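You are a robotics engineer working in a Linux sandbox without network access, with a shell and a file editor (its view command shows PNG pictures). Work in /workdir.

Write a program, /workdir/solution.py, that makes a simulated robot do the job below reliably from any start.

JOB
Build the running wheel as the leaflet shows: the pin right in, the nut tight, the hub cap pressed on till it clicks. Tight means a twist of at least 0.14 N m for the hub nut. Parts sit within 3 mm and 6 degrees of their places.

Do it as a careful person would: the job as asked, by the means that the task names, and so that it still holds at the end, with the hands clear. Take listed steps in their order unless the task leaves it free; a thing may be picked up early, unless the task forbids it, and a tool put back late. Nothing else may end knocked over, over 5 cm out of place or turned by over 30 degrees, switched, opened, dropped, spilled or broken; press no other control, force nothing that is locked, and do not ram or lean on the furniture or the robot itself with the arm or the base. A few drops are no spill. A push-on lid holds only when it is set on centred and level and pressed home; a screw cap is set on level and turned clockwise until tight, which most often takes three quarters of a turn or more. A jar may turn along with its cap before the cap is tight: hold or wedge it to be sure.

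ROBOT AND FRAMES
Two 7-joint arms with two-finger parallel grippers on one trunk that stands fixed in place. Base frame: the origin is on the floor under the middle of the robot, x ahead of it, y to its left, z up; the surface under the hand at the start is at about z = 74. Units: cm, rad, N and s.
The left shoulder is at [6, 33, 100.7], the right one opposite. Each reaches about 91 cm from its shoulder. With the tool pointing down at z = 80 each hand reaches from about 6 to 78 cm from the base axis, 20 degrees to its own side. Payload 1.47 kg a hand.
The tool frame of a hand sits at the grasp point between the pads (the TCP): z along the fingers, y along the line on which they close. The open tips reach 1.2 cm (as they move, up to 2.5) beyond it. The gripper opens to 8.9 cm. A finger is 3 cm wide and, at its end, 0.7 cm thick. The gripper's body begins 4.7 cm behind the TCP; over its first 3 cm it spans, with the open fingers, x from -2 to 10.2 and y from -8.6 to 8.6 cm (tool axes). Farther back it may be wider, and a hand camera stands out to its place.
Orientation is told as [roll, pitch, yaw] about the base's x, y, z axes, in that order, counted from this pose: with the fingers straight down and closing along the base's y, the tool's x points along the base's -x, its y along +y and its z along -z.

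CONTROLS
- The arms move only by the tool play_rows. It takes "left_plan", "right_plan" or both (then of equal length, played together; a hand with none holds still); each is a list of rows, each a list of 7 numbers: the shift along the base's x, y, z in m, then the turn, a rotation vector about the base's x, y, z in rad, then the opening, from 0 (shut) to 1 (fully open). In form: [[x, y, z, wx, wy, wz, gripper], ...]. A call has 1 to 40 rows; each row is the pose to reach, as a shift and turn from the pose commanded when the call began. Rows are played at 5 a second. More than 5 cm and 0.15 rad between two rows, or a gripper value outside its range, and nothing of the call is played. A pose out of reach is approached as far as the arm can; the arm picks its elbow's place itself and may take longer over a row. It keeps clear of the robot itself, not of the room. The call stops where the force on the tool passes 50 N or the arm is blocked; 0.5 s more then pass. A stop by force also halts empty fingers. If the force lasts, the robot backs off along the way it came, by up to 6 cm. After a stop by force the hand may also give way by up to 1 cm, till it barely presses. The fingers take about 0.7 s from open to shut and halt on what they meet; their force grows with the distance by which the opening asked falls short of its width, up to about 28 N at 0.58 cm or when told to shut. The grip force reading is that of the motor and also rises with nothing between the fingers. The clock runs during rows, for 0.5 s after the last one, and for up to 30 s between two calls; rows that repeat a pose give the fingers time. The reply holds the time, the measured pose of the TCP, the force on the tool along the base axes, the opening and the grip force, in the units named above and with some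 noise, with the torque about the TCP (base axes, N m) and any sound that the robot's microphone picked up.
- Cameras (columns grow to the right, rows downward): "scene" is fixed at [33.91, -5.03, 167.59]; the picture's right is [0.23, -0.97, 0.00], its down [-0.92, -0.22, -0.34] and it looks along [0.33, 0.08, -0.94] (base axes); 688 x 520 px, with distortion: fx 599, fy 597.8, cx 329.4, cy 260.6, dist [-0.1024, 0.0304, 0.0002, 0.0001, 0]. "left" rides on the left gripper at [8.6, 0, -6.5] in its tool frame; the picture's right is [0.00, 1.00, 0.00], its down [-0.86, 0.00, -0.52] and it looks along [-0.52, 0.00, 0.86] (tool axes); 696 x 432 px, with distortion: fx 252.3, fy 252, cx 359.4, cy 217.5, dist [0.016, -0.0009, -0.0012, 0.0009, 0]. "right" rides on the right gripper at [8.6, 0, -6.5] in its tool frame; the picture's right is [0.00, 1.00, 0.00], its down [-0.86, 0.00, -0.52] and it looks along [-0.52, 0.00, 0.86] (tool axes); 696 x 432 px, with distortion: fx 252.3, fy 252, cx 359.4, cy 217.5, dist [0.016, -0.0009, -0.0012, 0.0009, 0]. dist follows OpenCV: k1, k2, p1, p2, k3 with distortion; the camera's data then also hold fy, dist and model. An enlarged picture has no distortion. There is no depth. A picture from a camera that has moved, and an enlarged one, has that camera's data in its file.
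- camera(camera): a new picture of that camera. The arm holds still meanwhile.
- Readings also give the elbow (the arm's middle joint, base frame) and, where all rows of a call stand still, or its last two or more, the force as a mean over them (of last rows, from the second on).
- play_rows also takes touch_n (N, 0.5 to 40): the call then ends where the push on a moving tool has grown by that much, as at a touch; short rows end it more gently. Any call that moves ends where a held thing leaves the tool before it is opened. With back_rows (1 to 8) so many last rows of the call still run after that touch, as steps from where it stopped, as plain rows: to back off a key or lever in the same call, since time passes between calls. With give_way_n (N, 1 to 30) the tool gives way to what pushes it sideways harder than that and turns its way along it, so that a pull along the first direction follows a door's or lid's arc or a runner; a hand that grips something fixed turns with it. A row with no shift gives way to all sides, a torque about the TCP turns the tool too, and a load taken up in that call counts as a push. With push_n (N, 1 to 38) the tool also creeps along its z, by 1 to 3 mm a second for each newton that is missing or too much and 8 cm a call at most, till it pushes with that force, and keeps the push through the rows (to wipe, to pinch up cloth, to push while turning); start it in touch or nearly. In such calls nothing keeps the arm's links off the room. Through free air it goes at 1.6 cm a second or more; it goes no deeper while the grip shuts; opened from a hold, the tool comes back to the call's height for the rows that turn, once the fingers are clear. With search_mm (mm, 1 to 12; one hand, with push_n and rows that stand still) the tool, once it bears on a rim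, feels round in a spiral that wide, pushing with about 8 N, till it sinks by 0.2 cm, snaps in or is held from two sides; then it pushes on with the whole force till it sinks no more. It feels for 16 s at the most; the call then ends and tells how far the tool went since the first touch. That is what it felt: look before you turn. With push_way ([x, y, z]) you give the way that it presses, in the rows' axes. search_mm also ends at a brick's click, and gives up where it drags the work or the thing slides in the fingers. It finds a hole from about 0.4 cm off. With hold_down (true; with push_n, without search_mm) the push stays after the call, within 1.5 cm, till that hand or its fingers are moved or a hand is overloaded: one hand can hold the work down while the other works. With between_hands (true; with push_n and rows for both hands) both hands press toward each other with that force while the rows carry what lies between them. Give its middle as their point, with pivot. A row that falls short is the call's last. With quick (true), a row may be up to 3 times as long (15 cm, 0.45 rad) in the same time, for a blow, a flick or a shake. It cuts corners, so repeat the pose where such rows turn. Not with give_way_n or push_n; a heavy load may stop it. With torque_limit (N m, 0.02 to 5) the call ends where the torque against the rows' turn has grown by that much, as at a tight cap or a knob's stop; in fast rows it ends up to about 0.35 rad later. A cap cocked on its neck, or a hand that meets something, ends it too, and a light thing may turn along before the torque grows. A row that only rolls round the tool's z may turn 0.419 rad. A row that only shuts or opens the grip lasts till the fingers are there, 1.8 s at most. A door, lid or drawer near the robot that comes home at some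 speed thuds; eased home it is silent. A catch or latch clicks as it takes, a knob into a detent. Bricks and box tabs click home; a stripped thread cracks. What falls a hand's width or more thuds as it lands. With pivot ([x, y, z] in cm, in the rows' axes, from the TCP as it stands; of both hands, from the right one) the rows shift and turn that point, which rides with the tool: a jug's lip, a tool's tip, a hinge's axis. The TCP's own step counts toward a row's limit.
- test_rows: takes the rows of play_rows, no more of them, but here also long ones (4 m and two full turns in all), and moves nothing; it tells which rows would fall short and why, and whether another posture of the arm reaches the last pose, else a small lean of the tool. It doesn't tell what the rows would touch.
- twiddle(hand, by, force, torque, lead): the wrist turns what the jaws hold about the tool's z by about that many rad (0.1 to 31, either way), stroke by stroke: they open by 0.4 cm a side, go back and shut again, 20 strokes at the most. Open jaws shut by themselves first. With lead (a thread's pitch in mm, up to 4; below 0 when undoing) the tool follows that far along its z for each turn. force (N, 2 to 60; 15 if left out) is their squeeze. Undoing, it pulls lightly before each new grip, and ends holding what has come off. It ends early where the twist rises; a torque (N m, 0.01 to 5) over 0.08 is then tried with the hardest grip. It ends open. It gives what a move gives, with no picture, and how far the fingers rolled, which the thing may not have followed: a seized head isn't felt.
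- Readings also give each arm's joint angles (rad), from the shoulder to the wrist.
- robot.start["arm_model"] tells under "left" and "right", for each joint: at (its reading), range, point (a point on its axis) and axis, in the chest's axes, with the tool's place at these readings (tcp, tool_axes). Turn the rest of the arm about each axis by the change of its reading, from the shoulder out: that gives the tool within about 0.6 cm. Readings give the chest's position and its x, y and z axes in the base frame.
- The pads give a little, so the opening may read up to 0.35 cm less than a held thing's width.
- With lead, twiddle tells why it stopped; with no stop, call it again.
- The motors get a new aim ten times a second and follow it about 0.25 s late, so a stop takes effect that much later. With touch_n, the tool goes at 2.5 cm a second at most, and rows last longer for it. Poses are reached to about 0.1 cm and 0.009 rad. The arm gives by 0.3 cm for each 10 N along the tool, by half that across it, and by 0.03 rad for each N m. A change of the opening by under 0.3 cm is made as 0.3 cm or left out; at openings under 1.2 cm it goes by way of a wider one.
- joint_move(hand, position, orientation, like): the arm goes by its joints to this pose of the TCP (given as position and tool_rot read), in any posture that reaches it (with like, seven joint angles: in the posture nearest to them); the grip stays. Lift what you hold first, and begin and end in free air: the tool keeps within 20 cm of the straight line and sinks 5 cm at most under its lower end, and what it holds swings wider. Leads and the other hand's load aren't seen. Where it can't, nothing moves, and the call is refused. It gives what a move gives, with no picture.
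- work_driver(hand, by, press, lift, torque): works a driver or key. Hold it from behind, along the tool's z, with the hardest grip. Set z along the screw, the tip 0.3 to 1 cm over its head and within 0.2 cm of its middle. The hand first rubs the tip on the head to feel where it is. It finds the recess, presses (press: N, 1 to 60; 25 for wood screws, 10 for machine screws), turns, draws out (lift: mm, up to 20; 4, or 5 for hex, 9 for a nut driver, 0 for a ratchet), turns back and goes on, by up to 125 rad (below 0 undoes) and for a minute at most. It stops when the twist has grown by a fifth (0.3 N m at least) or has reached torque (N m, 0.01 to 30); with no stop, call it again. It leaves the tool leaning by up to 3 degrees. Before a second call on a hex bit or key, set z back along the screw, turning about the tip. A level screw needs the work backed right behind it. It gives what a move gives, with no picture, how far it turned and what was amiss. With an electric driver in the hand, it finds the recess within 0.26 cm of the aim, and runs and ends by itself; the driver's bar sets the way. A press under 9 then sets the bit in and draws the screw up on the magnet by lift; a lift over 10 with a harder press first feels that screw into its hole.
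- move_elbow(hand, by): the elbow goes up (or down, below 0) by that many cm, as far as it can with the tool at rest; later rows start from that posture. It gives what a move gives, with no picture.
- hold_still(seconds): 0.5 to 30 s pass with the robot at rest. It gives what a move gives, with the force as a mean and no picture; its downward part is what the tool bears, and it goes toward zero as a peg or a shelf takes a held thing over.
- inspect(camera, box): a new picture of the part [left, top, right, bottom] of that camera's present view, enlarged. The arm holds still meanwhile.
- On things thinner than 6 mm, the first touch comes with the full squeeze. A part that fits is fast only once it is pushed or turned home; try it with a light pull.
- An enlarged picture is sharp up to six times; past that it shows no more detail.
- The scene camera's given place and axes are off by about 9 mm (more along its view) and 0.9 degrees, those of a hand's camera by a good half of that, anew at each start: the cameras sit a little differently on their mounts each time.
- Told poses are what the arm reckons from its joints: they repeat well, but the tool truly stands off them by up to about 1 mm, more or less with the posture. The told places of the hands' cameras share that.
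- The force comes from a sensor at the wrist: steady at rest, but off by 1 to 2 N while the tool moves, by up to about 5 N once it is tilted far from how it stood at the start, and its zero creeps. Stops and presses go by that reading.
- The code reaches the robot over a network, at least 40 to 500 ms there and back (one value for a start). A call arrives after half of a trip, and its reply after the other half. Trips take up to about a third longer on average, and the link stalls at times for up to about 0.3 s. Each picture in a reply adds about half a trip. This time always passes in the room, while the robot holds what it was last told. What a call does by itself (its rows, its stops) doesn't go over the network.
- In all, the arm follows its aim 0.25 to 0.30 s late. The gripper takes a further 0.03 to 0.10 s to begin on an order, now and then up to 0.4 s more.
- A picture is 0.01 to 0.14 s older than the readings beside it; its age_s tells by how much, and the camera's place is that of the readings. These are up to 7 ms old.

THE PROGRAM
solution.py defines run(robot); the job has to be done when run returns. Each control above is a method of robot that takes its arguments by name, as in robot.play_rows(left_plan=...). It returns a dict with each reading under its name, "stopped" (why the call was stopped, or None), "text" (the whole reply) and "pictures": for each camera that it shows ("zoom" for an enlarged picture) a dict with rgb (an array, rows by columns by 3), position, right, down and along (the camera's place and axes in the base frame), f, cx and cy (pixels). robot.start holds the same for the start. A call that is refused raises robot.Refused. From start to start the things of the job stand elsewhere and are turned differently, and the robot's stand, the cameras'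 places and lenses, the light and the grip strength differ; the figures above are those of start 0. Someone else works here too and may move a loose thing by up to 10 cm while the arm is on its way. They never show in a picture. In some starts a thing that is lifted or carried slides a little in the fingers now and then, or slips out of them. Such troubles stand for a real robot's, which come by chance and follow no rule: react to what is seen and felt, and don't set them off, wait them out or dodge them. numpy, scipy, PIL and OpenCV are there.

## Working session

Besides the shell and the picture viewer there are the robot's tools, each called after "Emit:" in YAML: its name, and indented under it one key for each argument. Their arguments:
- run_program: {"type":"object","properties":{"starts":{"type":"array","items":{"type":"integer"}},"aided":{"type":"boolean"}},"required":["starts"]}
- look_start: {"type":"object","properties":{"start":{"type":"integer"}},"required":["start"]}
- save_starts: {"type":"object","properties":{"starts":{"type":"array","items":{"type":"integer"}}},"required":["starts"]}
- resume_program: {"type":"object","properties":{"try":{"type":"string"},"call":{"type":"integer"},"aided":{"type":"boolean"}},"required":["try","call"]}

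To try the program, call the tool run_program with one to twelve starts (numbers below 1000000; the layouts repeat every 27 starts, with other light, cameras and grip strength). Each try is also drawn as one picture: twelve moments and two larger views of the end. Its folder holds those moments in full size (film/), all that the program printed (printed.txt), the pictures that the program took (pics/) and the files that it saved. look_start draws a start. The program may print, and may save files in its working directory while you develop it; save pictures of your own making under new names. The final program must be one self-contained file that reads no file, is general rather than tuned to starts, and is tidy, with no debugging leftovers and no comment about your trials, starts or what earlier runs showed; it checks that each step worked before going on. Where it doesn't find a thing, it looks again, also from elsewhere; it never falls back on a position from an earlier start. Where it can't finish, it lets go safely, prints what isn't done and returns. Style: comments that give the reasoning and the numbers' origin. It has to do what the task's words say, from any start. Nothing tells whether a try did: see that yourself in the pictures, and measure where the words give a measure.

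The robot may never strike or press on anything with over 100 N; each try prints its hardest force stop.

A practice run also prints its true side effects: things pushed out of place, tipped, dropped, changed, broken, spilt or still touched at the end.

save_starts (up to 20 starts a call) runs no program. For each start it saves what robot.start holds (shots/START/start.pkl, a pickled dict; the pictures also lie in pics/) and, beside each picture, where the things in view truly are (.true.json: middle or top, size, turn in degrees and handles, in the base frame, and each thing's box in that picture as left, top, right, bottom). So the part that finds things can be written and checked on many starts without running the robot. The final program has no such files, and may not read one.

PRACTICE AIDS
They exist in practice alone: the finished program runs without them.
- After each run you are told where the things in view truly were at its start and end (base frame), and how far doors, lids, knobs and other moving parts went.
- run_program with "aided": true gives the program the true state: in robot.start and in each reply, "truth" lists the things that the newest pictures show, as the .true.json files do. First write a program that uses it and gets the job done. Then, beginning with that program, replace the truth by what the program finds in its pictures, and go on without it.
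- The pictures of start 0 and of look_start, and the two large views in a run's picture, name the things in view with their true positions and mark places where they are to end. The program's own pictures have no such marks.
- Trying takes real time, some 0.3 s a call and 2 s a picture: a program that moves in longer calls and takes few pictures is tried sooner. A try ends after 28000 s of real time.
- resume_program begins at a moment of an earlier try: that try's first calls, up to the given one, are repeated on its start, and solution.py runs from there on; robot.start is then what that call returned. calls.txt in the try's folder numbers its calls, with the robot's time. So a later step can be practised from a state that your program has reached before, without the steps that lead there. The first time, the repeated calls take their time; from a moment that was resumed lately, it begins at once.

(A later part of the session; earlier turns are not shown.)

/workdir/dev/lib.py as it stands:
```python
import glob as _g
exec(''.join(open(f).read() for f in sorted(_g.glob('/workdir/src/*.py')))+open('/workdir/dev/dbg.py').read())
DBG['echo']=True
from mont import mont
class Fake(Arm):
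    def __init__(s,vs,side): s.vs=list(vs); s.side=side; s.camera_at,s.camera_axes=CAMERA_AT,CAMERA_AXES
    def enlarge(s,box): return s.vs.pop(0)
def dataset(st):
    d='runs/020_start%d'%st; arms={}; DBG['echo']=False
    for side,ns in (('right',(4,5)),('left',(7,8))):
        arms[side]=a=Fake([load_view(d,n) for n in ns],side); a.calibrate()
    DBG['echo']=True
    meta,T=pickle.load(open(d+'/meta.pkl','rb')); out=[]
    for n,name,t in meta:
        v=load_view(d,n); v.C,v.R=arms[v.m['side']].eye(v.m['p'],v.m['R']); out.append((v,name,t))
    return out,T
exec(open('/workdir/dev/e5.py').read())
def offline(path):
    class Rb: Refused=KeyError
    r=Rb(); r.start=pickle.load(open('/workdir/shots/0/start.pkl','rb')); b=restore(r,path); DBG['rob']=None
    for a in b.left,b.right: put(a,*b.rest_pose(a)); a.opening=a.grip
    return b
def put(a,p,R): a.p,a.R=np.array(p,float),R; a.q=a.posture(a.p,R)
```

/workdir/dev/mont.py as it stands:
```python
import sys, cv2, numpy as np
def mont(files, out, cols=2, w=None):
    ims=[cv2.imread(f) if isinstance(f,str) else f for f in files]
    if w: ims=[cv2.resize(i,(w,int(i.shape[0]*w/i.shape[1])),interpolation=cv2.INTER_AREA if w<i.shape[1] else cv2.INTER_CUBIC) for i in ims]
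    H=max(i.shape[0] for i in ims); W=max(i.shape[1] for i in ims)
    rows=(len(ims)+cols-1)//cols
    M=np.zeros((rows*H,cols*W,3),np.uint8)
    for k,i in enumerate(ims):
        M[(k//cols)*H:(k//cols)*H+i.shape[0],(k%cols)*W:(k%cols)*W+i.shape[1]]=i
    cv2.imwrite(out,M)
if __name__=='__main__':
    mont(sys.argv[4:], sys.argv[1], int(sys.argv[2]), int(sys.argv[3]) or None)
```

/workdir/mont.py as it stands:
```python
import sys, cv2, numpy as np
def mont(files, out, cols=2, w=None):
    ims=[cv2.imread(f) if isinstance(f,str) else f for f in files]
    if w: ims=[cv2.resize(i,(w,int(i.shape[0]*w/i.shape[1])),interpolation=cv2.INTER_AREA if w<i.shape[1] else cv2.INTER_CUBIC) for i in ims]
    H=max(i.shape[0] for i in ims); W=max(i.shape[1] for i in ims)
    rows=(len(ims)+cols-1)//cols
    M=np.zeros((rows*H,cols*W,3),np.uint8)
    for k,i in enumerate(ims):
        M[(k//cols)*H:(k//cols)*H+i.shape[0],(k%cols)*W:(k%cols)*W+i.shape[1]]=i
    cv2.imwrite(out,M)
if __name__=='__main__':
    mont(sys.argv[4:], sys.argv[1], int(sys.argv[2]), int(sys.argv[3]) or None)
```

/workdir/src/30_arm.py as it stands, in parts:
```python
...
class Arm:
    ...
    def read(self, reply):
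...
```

```bash
cd /workdir; python3 - <<'EOF'
exec(open('/workdir/dev/lib.py').read())
D,T=dataset(27); print([(v.n,name,t and t['centre']) for v,name,t in D])
EOF
```

```text
[(13, 'survey', None), (16, 'survey', None), (20, 'survey', None), (23, 'survey', None), (28, 'wheel upright', [63.7, -4.2, 79.8]), (31, 'locking pin', [47.1, -11.9, 74.6]), (34, 'nylon washer', [70.5, -12.2, 75.9]), (37, 'axle spacer', [73.9, 11.4, 75.5]), (40, 'ball bearing', [64.5, -12.2, 76.0]), (43, 'wheel drum', [64.1, 28.3, 78.0]), (47, 'hub nut', [57.0, -24.4, 75.6]), (50, 'hub cap', [48.8, -19.9, 75.7]), (53, 'wheel foot', [64.0, 9.3, 77.1])]
```

Emit:
run_program:
  starts: [27,32,7,42,53,41]
  aided: true

```text
start 27: the program ran to its end; ended at 189 s after 139 calls; force stops 0; side effects: none; picture: runs/034_start27/film.png
truly, at the start (base frame, cm): wheel upright middle [63.7, -4.2, 79.8], turned -90.0 degrees; locking pin middle [47.1, -11.9, 74.6], turned -93.0 degrees; nylon washer middle [70.5, -12.2, 75.9], turned -90.0 degrees; nylon washer middle [70.5, -18.7, 75.9], turned -90.0 degrees; axle spacer middle [73.9, 11.4, 75.5], turned -72.0 degrees; ball bearing middle [64.5, -12.2, 76.0], turned -90.0 degrees; ball bearing middle [64.5, -18.7, 76.0], turned -90.0 degrees; wheel drum middle [64.1, 28.3, 78.0], turned -91.0 degrees; hub nut middle [57.0, -24.4, 75.6], turned -70.0 degrees; hub cap middle [48.8, -19.9, 75.7], turned 75.0 degrees; running wheel work board middle [63.0, 9.3, 75.1], turned -90.0 degrees; wheel foot middle [64.0, 9.3, 77.1], turned -90.0 degrees; blue t-shirt middle [73.2, -38.7, 77.5], its own corners (two of the hem, then the upper outer ends) [[65.5, -39.4, 74.5], [72.7, -38.5, 74.5], [78.3, -48.8, 74.5], [67.8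, -31.2, 74.5]], the middle of its top edge [81.8, -41.1, 74.9], 20% lying open; laundry basket middle [73.0, -40.0, 78.0], turned -90.0 degrees
truly, at the end (base frame, cm): wheel upright middle [64.8, 9.3, 83.2], turned -90.0 degrees; locking pin middle [47.1, -11.9, 74.6], turned -93.0 degrees; nylon washer middle [70.5, -12.2, 75.9], turned -90.0 degrees; nylon washer middle [70.5, -18.7, 75.9], turned -90.0 degrees; axle spacer middle [42.7, -4.7, 74.6], turned -87.0 degrees; ball bearing middle [64.5, -12.2, 76.0], turned -90.0 degrees; ball bearing middle [64.5, -18.7, 76.0], turned -90.0 degrees; wheel drum middle [64.1, 28.3, 78.0], turned -91.0 degrees; hub nut middle [57.0, -24.4, 75.6], turned -70.0 degrees; hub cap middle [48.8, -19.9, 75.7], turned 75.0 degrees; blue t-shirt middle [73.2, -38.7, 77.5], its own corners (two of the hem, then the upper outer ends) [[65.5, -39.4, 74.5], [72.7, -38.5, 74.5], [78.3, -48.8, 74.5], [67.8, -31.2, 74.5]], the middle of its top edge [81.8, -41.1, 74.9], 20% lying open
EXC

start 32: the program ran to its end; ended at 815 s after 540 calls; force stops 3, the hardest at 73 N; side effects: runner upright is still touched; runner nut is still touched; picture: runs/034_start32/film.png
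truly, at the start (base frame, cm): wheel upright middle [63.7, -4.2, 79.8], turned -90.0 degrees; locking pin middle [46.0, -3.7, 74.6], turned -69.0 degrees; nylon washer middle [70.5, -12.2, 75.9], turned -90.0 degrees; nylon washer middle [70.5, -18.7, 75.9], turned -90.0 degrees; axle spacer middle [59.5, -9.4, 75.5], turned -85.0 degrees; ball bearing middle [64.5, -12.2, 76.0], turned -90.0 degrees; ball bearing middle [64.5, -18.7, 76.0], turned -90.0 degrees; wheel drum middle [59.3, 31.0, 78.0], turned 89.0 degrees; hub nut middle [60.3, -20.9, 75.6], turned -16.0 degrees; hub cap middle [45.2, -21.5, 74.8], turned -89.0 degrees; blue t-shirt middle [73.2, -38.7, 77.5], its own corners (two of the hem, then the upper outer ends) [[65.5, -39.4, 74.5], [72.7, -38.5, 74.5], [78.3, -48.8, 74.5], [67.8, -31.2, 74.5]], the middle of its top edge [81.8, -41.1, 74.9], 20% lying open; laundry basket middle [73.0, -40.0, 78.0], turned -90.0 degrees; running wheel work board middle [63.0, 9.3, 75.1], turned -90.0 degrees; wheel foot middle [64.0, 9.3, 77.1], turned -90.0 degrees
truly, at the end (base frame, cm): wheel upright middle [66.8, 9.2, 83.1], turned -88.0 degrees; locking pin middle [70.1, 7.9, 77.8], turned -88.0 degrees; nylon washer middle [61.6, 9.8, 79.0], turned -61.0 degrees; nylon washer middle [69.0, 9.3, 88.4], turned -88.0 degrees; axle spacer middle [68.2, 9.3, 88.4], turned -87.0 degrees; ball bearing middle [65.0, 9.2, 88.4], turned -87.0 degrees; ball bearing middle [63.1, 9.2, 88.3], turned -87.0 degrees; wheel drum middle [62.0, 9.1, 88.0], turned 105.0 degrees; hub nut middle [60.0, 9.1, 88.8], turned -89.0 degrees; hub cap middle [45.2, -21.5, 74.8], turned -89.0 degrees; running wheel work board middle [63.1, 9.3, 75.1], turned -90.0 degrees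; wheel foot middle [66.1, 9.2, 77.1], turned -88.0 degrees; leaflet middle [89.3, 8.1, 87.3], turned -90.0 degrees
EXC

start 7: the program ran to its end; ended at 1267 s after 602 calls; force stops 0; side effects: runner upright is still touched; runner drum is still touched; runner cap is still touched; picture: runs/034_start7/film.png
truly, at the start (base frame, cm): wheel upright middle [68.7, -9.2, 79.8], turned -90.0 degrees; locking pin middle [54.5, -16.6, 75.4], turned -33.0 degrees; nylon washer middle [75.5, -17.2, 75.9], turned -90.0 degrees; nylon washer middle [75.5, -23.7, 75.9], turned -90.0 degrees; axle spacer middle [80.6, -9.8, 75.5], turned 67.0 degrees; ball bearing middle [69.5, -17.2, 76.0], turned -90.0 degrees; ball bearing middle [69.5, -23.7, 76.0], turned -90.0 degrees; wheel drum middle [73.1, 26.9, 78.0], turned -167.0 degrees; hub nut middle [62.5, -29.4, 75.6], turned -77.0 degrees; hub cap middle [56.0, -31.6, 74.8], turned 92.0 degrees; running wheel work board middle [68.0, 4.3, 75.1], turned -90.0 degrees; wheel foot middle [69.0, 4.3, 77.1], turned -90.0 degrees
truly, at the end (base frame, cm): wheel upright middle [68.2, 5.3, 83.2], turned -89.0 degrees; locking pin middle [71.4, 4.0, 77.7], turned -88.0 degrees; nylon washer middle [66.8, 5.3, 88.4], turned -89.0 degrees; axle spacer middle [69.7, 5.4, 88.5], turned 92.0 degrees; ball bearing middle [67.4, 5.4, 88.5], turned -89.0 degrees; wheel drum middle [65.8, 5.3, 88.3], turned 88.0 degrees; hub nut middle [65.9, 5.3, 88.5], turned 91.0 degrees; hub cap middle [64.3, 5.3, 88.4], turned -179.0 degrees; wheel foot middle [67.3, 5.2, 77.1], turned -88.0 degrees; running wheel work board middle [68.1, 4.3, 75.1], turned -90.0 degrees; leaflet middle [96.5, 2.3, 87.3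], turned -88.0 degrees

start 42: the program ran to its end; ended at 761 s after 494 calls; force stops 1, the hardest at 50 N; side effects: none; picture: runs/034_start42/film.png
truly, at the start (base frame, cm): wheel upright middle [63.7, -4.2, 79.8], turned -90.0 degrees; locking pin middle [48.8, -7.1, 75.3], turned -141.0 degrees; nylon washer middle [70.5, -12.2, 75.9], turned -90.0 degrees; nylon washer middle [70.5, -18.7, 75.9], turned -90.0 degrees; axle spacer middle [79.3, 4.2, 74.8], turned 96.0 degrees; ball bearing middle [64.5, -12.2, 76.0], turned -90.0 degrees; ball bearing middle [64.5, -18.7, 76.0], turned -90.0 degrees; wheel drum middle [63.5, 28.4, 78.0], turned 93.0 degrees; hub nut middle [56.3, -14.5, 75.6], turned -115.0 degrees; hub cap middle [50.9, -25.9, 74.9], turned 8.0 degrees; running wheel work board middle [63.0, 9.3, 75.1], turned -90.0 degrees; wheel foot middle [64.0, 9.3, 77.1], turned -90.0 degrees
truly, at the end (base frame, cm): wheel upright middle [65.4, 9.0, 83.2], turned -90.0 degrees; locking pin middle [68.7, 7.9, 77.7], turned -90.0 degrees; nylon washer middle [70.6, -12.2, 75.9], turned -90.0 degrees; nylon washer middle [67.6, 9.0, 88.4], turned -90.0 degrees; axle spacer middle [66.8, 9.0, 88.4], turned -89.0 degrees; ball bearing middle [64.6, -12.2, 76.0], turned -90.0 degrees; ball bearing middle [63.1, 9.0, 88.4], turned -98.0 degrees; wheel drum middle [38.1, 12.2, 77.1], turned 74.0 degrees; hub nut middle [56.4, -14.5, 75.6], turned -115.0 degrees; hub cap middle [50.9, -25.9, 74.9], turned 8.0 degrees; blue t-shirt middle [73.2, -38.7, 77.5], its own corners (two of the hem, then the upper outer ends) [[65.5, -39.4, 74.5], [72.7, -38.5, 74.5], [78.3, -48.8, 74.5], [67.8, -31.2, 74.5]], the middle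 of its top edge [81.8, -41.1, 74.9], 20% lying open
EXC

start 53: the program ran to its end; ended at 611 s after 418 calls; force stops 1, the hardest at 50 N; side effects: runner upright is still touched; runner drum is still touched; picture: runs/034_start53/film.png
truly, at the start (base frame, cm): wheel upright middle [68.7, -4.2, 79.8], turned -90.0 degrees; locking pin middle [54.9, -11.6, 75.5], turned -107.0 degrees; nylon washer middle [75.5, -12.2, 75.9], turned -90.0 degrees; nylon washer middle [75.5, -18.7, 75.9], turned -90.0 degrees; axle spacer middle [81.6, -9.6, 75.5], turned -4.0 degrees; ball bearing middle [69.5, -12.2, 76.0], turned -90.0 degrees; ball bearing middle [69.5, -18.7, 76.0], turned -90.0 degrees; wheel drum middle [69.0, 30.8, 78.0], turned -90.0 degrees; hub nut middle [60.5, -25.8, 74.9], turned 15.0 degrees; hub cap middle [50.1, -21.6, 74.8], turned 122.0 degrees; running wheel work board middle [68.0, 9.3, 75.1], turned -90.0 degrees; wheel foot middle [69.0, 9.3, 77.1], turned -90.0 degrees; blue t-shirt middle [78.3, -38.7, 77.5], its own corners (two of the hem, then the upper outer ends) [[70.5, -39.4, 74.5], [77.7, -38.4, 74.5], [83.3, -48.8, 74.5], [72.9, -31.1, 74.5]], the middle of its top edge [86.8, -41.1, 74.9], 20% lying open; laundry basket middle [78.0, -40.0, 78.0], turned -90.0 degrees
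truly, at the end (base frame, cm): wheel upright middle [69.7, 9.2, 83.2], turned -89.0 degrees; locking pin middle [72.9, 8.1, 77.7], turned -89.0 degrees; nylon washer middle [72.1, 9.3, 88.4], turned -89.0 degrees; axle spacer middle [71.3, 9.3, 88.5], turned -88.0 degrees; ball bearing middle [69.5, -12.2, 76.0], turned -90.0 degrees; ball bearing middle [66.9, 9.2, 88.5], turned -89.0 degrees; wheel drum middle [61.5, 9.5, 94.8], turned -89.0 degrees; hub nut middle [60.6, -25.8, 74.9], turned 15.0 degrees; hub cap middle [50.1, -21.6, 74.8], turned 122.0 degrees; wheel foot middle [68.9, 9.2, 77.1], turned -89.0 degrees; running wheel work board middle [68.0, 9.3, 75.1], turned -90.0 degrees; leaflet middle [95.7, 2.0, 87.3], turned -85.0 degrees
EXC

start 41: the program ran to its end; ended at 1025 s after 665 calls; force stops 2, the hardest at 70 N; side effects: runner upright is still touched; runner nut is still touched; picture: runs/034_start41/film.png
truly, at the start (base frame, cm): wheel upright middle [63.7, -4.2, 79.8], turned -90.0 degrees; locking pin middle [47.9, -12.0, 75.1], turned -108.0 degrees; nylon washer middle [70.5, -12.2, 75.9], turned -90.0 degrees; nylon washer middle [70.5, -18.7, 75.9], turned -90.0 degrees; axle spacer middle [79.4, -6.1, 74.8], turned 96.0 degrees; ball bearing middle [64.5, -12.2, 76.0], turned -90.0 degrees; ball bearing middle [64.5, -18.7, 76.0], turned -90.0 degrees; wheel drum middle [67.0, 31.5, 78.0], turned -124.0 degrees; hub nut middle [63.2, -23.2, 75.6], turned 179.0 degrees; hub cap middle [53.0, -24.1, 75.7], turned -106.0 degrees; blue t-shirt middle [73.2, -38.7, 77.5], its own corners (two of the hem, then the upper outer ends) [[65.5, -39.4, 74.5], [72.7, -38.5, 74.5], [78.3, -48.8, 74.5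], [67.8, -31.2, 74.5]], the middle of its top edge [81.8, -41.1, 74.9], 20% lying open; laundry basket middle [73.0, -40.0, 78.0], turned -90.0 degrees; running wheel work board middle [63.0, 9.3, 75.1], turned -90.0 degrees; wheel foot middle [64.0, 9.3, 77.1], turned -90.0 degrees
truly, at the end (base frame, cm): wheel upright middle [66.2, 9.2, 83.2], turned -87.0 degrees; locking pin middle [69.5, 8.1, 77.7], turned -87.0 degrees; nylon washer middle [68.5, 9.4, 88.5], turned -87.0 degrees; nylon washer middle [27.5, -16.0, 75.2], turned -142.0 degrees; axle spacer middle [67.7, 9.3, 88.5], turned 93.0 degrees; ball bearing middle [66.7, 9.3, 88.5], turned -88.0 degrees; ball bearing middle [63.5, 9.1, 88.4], turned -86.0 degrees; wheel drum middle [63.4, 9.1, 88.2], turned -51.0 degrees; hub nut middle [60.8, 9.4, 89.0], turned 87.0 degrees; hub cap middle [53.1, -24.1, 75.7], turned -106.0 degrees; wheel foot middle [65.4, 9.1, 77.1], turned -87.0 degrees; running wheel work board middle [63.1, 9.3, 75.1], turned -90.0 degrees; leaflet middle [93.0, 5.0, 87.3], turned -90.0 degrees
EXC
```

```bash
cd /workdir; for d in runs/034_*; do echo == $d; grep "TROUBLE\|SAVED\|wall\|Trouble\|Error" $d/log.txt | cut -c1-110 | tr '\n' ';'; echo; done
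```

```text
== runs/034_start27
[34] SAVED s0;[103] SAVED s1;[111] TROUBLE neither hand can get at the pin;[118] TROUBLE neither hand can get at the pin;[125] TROUBLE neither hand can get at the pin;[132] TROUBLE neither hand can get at the pin;[139] TROUBLE neither hand can get at the pin;    raise Trouble(last);<run_path>.Trouble: neither hand can get at the pin;[139] wall 200.04;
== runs/034_start32
[28] SAVED s0;[72] SAVED s1;[153] SAVED s2;[194] SAVED s4;[235] SAVED s5;[282] SAVED s6;[378] SAVED s7;[427] SAVED s8;[458] TROUBLE the washer did not go on the axle;[481] SAVED s9;[513] SAVED s_nut;    raise Trouble("the nut did not take the thread");<run_path>.Trouble: the nut did not take the thread;[534] wall 2029.52;
== runs/034_start41
[40] SAVED s0;[96] SAVED s1;[177] SAVED s2;[217] SAVED s4;[293] TROUBLE the fingers did not close on the spacer;[356] SAVED s5;[408] SAVED s6;[504] SAVED s7;[551] SAVED s8;[585] TROUBLE the washer did not go on the axle;[608] SAVED s9;[639] SAVED s_nut;    raise Trouble("the nut did not take the thread");<run_path>.Trouble: the nut did not take the thread;[660] wall 3093.01;
== runs/034_start42
[34] SAVED s0;[78] SAVED s1;[112] TROUBLE the fingers did not close on the pin;[184] SAVED s2;[224] SAVED s4;[319] SAVED s5;[367] SAVED s6;[414] TROUBLE the left hand did not get hold of the upright;[432] TROUBLE the left hand did not get hold of the upright;[452] TROUBLE the left hand did not get hold of the upright;[471] TROUBLE the left hand did not get hold of the upright;[490] TROUBLE the left hand did not get hold of the upright;    raise Trouble(last);<run_path>.Trouble: the left hand did not get hold of the upright;[490] wall 1502.71;
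== runs/034_start53
[40] SAVED s0;[88] SAVED s1;[144] SAVED s2;[183] SAVED s4;[248] SAVED s5;[294] SAVED s6;[376] TROUBLE the drum did not go on the axle;[386] TROUBLE the drum did not go on the axle;[396] TROUBLE the drum did not go on the axle;[406] TROUBLE the drum did not go on the axle;[416] TROUBLE the drum did not go on the axle;    raise Trouble(last);<run_path>.Trouble: the drum did not go on the axle;[417] wall 1506.00;
== runs/034_start7
[28] SAVED s0;[75] SAVED s1;[129] SAVED s2;[167] SAVED s4;[231] SAVED s5;[282] SAVED s6;[302] TROUBLE the drum slipped out of the fingers;[312] TROUBLE the drum is not where it was;[413] SAVED s7;[463] SAVED s8;[502] SAVED s9;[532] SAVED s_nut;[555] SAVED s10;[585] SAVED s_cap;[597] wall 4560.88;
```

```bash
cd /workdir; sed -n '/^\[231\] SAVED/,$p' runs/034_start7/log.txt | grep -v "] go \|refused\|] grip\|examine\|above" | sed 's/, -*[0-9]*\.[0-9], 88/ 88/g; s/chest.*//' | grep -v "^$" | cut -c1-200
```

```text
[231] SAVED s5
[249] load bearing [ 0.01 -0.01  2.  ] moved [ 0.01 -0.01  0.03] turned [ 0.09 -0.02  0.  ] share 0.86 op 2.17 n 1
[256] load bearing [0.01 0.01 1.84] moved [ 0.01  0.01 -0.16] turned [-0.    0.55  0.  ] share 0.85 op 2.13 n 3
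[256] tip [-0.04  0.01  0.02] 0.80 [63.48  5.26 88.47]
[260] advance -5.50 4 short 1.47 [ 0.8  0.  -0.6]
[261] wring 15 0.13 2.03 [-13.5  -3.7   4.5] 2.13
[266] advance -2.30 5 short 3.80 [ 0.3 -0.9  0.1]
[267]    T washer [69.8 88.5] -90.0 90 ; bearing [64.8 88.5] -90.0 90
[268] wring 17 1.00 4.97 [-13.1  -2.9   1.8] 2.07
[269]    T washer [70.2 88.6] -93.0 87 ; bearing [66.8 88.8] -89.0 90
[270] wring 17 4.97 6.83 [-15.7  -3.    2.3] 2.07
[271]    T washer [70.5 88.7] -91.0 86 ; bearing [68.1 88.9] -89.0 87
[272] wring 17 6.83 7.05 [-14.9  -2.6   1.9] 2.07
[273]    T washer [70.8 88.7] -92.0 86 ; bearing [68.4 88.9] -89.0 86
[274] wring 17 7.05 7.38 [-15.4  -2.7   1.8] 2.07
[275]    T washer [71.1 88.7] -94.0 85 ; bearing [68.7 88.9] -89.0 86
[276] wring 17 7.38 7.64 [-14.7  -2.9   1.1] 2.13
[276] left -3.54
[280] home 3.10 seen [ 0.1  -0.04 -0.01] 0.59
[282]    T washer [70.2 88.6] -90.0 88 ; spacer [69.4 88.6] 89.0 88 ; bearing [67.7 88.7] -86.0 88
[282] SAVED s6
[302] TROUBLE the drum slipped out of the fingers
[312] TROUBLE the drum is not where it was
[340] load drum [-0.01 -0.01  3.09] moved [ 0.01 -0.01  0.12] turned [-0.01 -0.41  0.  ] share 0.83 op 3.36 n 1
[358] steady upright [70.47  5.11 75.81] tilt 0.3 yaw 1.7 share 0.74 err [-0.15 -0.14 -0.09] (true tilt 91 yaw -88.0)
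[362] held [ 0.1   0.02 -0.08] [-1.02  0.77 12.22]
[368] stand upright [70.65  5.29 75.81] tilt 0.4 yaw 1.6 share 0.90 err [-0.    0.08 -0.07] (true tilt 90 yaw -89.0)
[368]     [0.19 0.34 1.58]
[374] tip [ 0.04 -0.03 -0.01] 0.83 [63.67  5.02 88.39]
[387] load drum [-0.02  0.    3.18] moved [0.   0.   0.07] turned [-0.05  0.12  0.  ] share 0.87 op 3.36 n 1
[391] load drum [-0.3  -0.03  3.21] moved [-0.29 -0.03  0.03] turned [0.08 1.78 0.  ] share 0.68 op 3.36 n 15
[395] advance -5.50 4 short 0.06 [ 0.1 -0.6 -1.8]
[396] advance -2.50 10 short 0.93 [-1.1 -0.8 -1.4]
[397]    T bearing [67.5 88.5] -88.0 91 ; drum [64.5 88.5] 91.0 90
[401] advance -3.50 5 short 1.43 [-0.7 -0.7 -0.5]
[402]    T bearing [67.4 88.5] -88.0 91 ; drum [64.5 88.3] 84.0 94
[403] wring 17 2.17 3.51 [-16.4  -2.9   1.3] 1.41
[404]    T bearing [68.6 88.6] -88.0 90 ; drum [65.7 88.6] 93.0 90
[405] wring 17 3.51 3.76 [-16.5  -2.    1.4] 1.41
[406]    T bearing [68.9 88.6] -88.0 90 ; drum [65.9 88.6] 93.0 90
[407] wring 17 3.76 3.79 [-16.7  -1.9   1.6] 1.41
[407] left -0.89
[411] home 0.73 seen [ 0.19  0.03 -0.  ] 0.42
[413]    T spacer [69.3 88.4] 93.0 91 ; bearing [68.4 88.4] -89.0 91 ; drum [65.3 88.1] 81.0 96
[413] SAVED s7
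[433] load bearing [-0.02 -0.01  1.93] moved [-0.   -0.01  0.02] turned [-0.04 -0.13  0.  ] share 0.85 op 2.17 n 1
[441] load bearing [-0.    0.    1.79] moved [ 0.02  0.01 -0.14] turned [ 0.01 -1.49  0.  ] share 0.79 op 2.13 n 15
[441] tip [-0.05 -0.02  0.15] 0.77 [63.61  5.   88.54]
[445] advance -5.50 4 short 1.10 [ 0.4 -0.2 -0.7]
[446] wring 15 0.50 2.47 [-13.3  -4.    3.2] 2.13
[451] advance -3.80 5 short 1.94 [-0.1 -1.3 -0.3]
[452]    T bearing [68.4 88.4] -89.0 91 ; bearing [65.4 88.4] -87.0 93 ; drum [65.3 88.1] 80.0 96
[453] wring 17 1.36 3.29 [-15.1  -1.8   0.3] 1.44
[454]    T bearing [68.8 88.5] -88.0 89 ; bearing [67.2 88.5] -82.0 89 ; drum [65.8 88.4] 88.0 92
[455] wring 17 3.29 3.66 [-16.8  -3.4   2.3] 1.48
[456]    T bearing [68.9 88.5] -89.0 92 ; bearing [67.6 88.5] -86.0 90 ; drum [65.9 88.4] 89.0 92
[457] wring 17 3.66 3.71 [-15.5  -2.5   0.3] 1.44
[457] left -1.11
[461] home 1.24 seen [0.58 0.01 0.  ] 0.54
[463]    T spacer [69.5 88.4] 95.0 92 ; bearing [68.6 88.4] -90.0 93 ; bearing [67.3 88.4] -87.0 93 ; drum [65.6 88.2] 87.0 93
[463] SAVED s8
[481] load washer [ 0.01 -0.    2.02] moved [ 0.   -0.    0.01] turned [0.11 0.01 0.  ] share 0.84 op 2.49 n 1
[489] load washer [0.01 0.   2.02] moved [ 0.  0. -0.] turned [-0.03  0.04  0.  ] share 0.80 op 2.49 n 1
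[489] tip [0.04 0.   0.05] 0.73 [63.65  5.   88.59]
[491] advance -5.50 4 short 1.26 [-0.7 -1.2 -0.2]
[492] search 3.14 [-4.32 -1.22  0.28] : [2.68, -0.01, -0.19]
[496] advance -4.20 5 short 0.13 [-2.6 -1.6  0.3]
[500] home -0.57 seen [ 0.26  0.   -0.02] 0.91
[502]    T washer [66.6 88.4] -87.0 92 ; spacer [69.4 88.4] 94.0 92 ; bearing [68.5 88.4] -89.0 92 ; bearing [67.2 88.4] -88.0 92 ; drum [65.5 88.3] 88.0 92
[502] SAVED s9
[521] load nut [-0.05 -0.    2.11] moved [ 0.01 -0.    0.02] turned [-0.08 -1.76 -0.06] share 0.72 op 2.89 n 8
[529] load nut [-0.05 -0.    2.11] moved [ 0. -0.  0.] turned [-0.04 -0.31 -0.  ] share 0.77 op 2.89 n 15
[529] tip [ 0.02 -0.06 -0.05] 0.76 [63.67  4.95 88.55]
[532] SAVED s_nut
[533] advance -5.10 4 short 1.75 [ 0.4 -0.5 -0.1]
[534]    T washer [66.6 88.4] -87.0 92 ; nut [63.2 88.7] -60.0 92
[535] turned 1.28 [-1.1  0.3 -4.7]
[536]    T washer [66.6 88.4] -87.0 92 ; nut [64.2 88.5] 89.0 90
[537] pull [ 5.56  3.54 -9.36]
[538]    T washer [66.6 88.4] -87.0 92 ; nut [64.1 88.5] 89.0 90
[544] twiddle 0.90 4.28 None
[545]    T washer [66.5 88.4] -87.0 92 ; nut [64.3 88.4] 91.0 90
[546] twiddle 1.13 4.28 None
[547]    T washer [66.5 88.4] -88.0 92 ; nut [64.5 88.3] -89.0 91
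[548] twiddle 1.28 4.35 None
[549]    T washer [66.4 88.4] -88.0 91 ; nut [65.0 88.4] 91.0 91
[550] twiddle 1.56 4.31 None
[551]    T washer [66.4 88.4] -88.0 91 ; nut [65.3 88.4] -89.0 91
[552] twiddle 1.59 4.24 the twist at the wrist rose to the torque asked for
[553]    T washer [66.4 88.4] -88.0 91 ; nut [65.5 88.4] 91.0 91
[555] SAVED s10
[574] load cap [ 0.02 -0.02  2.18] moved [-0.02 -0.02  0.06] turned [ 0.24 -0.25  0.  ] share 0.70 op 1.81 n 8
[582] load cap [ 0.01 -0.01  2.19] moved [-0.01  0.01  0.01] turned [ 0.06 -0.15  0.  ] share 0.68 op 1.81 n 15
[582] tip [ 0.17  0.02 -0.27] 0.83 [63.84  4.97 88.28]
[585] SAVED s_cap
[586] advance -5.90 4 short 0.43 [ 0.4 -0.4 -0.4]
[587]    T nut [65.5 88.4] 91.0 91 ; cap [63.8 88.4] 87.0 90
[588] cap 8 0.84 [-7.1  -1.95  1.95]
[589]    T nut [65.5 88.4] 91.0 91 ; cap [63.9 88.4] 89.0 90
[590] cap 12 0.96 [-11.18  -2.87   3.05]
[591]    T nut [65.6 88.4] 91.0 90 ; cap [64.0 88.4] 90.0 90
[592] cap 16 1.00 [-15.42  -4.43   5.09]
[593]    T nut [65.7 88.4] 91.0 90 ; cap [64.0 88.4] 94.0 90
[594] cap 20 1.12 [-19.04  -5.3    6.07]
[595]    T nut [65.8 88.5] 91.0 90 ; cap [64.1 88.4] 97.0 90
[596] cap 25 1.48 [-22.2   -6.47   6.64]
[597]    T nut [65.9 88.5] 91.0 90 ; cap [64.3 88.4] -179.0 91
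[597] wall 4560.88
```

```bash
cd /workdir; ls; wc -l src/* dev/*
```

```text
build.py
crop.py
dev
lg.sh
log.txt
mont.py
moves.txt
pics
runs
shots
show.sh
solution.py
src
start0
v
    75 src/10_math.py
   161 src/20_vision.py
   173 src/25_shapes.py
    57 src/27_colour.py
    66 src/28_poses.py
   191 src/30_arm.py
   259 src/35_bench.py
   202 src/40_handle.py
   366 src/50_build.py
    22 src/60_run.py
    40 dev/base.py
    64 dev/dbg.py
    16 dev/e1.py
    24 dev/e2.py
    16 dev/e3.py
    22 dev/e4.py
    24 dev/e5.py
    11 dev/e6.py
    11 dev/e7.py
    21 dev/ex.py
    21 dev/kin.py
    17 dev/lay.py
    23 dev/lib.py
    12 dev/mont.py
     6 dev/sub.py
     6 dev/t.py
     5 dev/t2.py
    12 dev/t3.py
    13 dev/t4.py
    60 dev/vis.py
  1996 total
```

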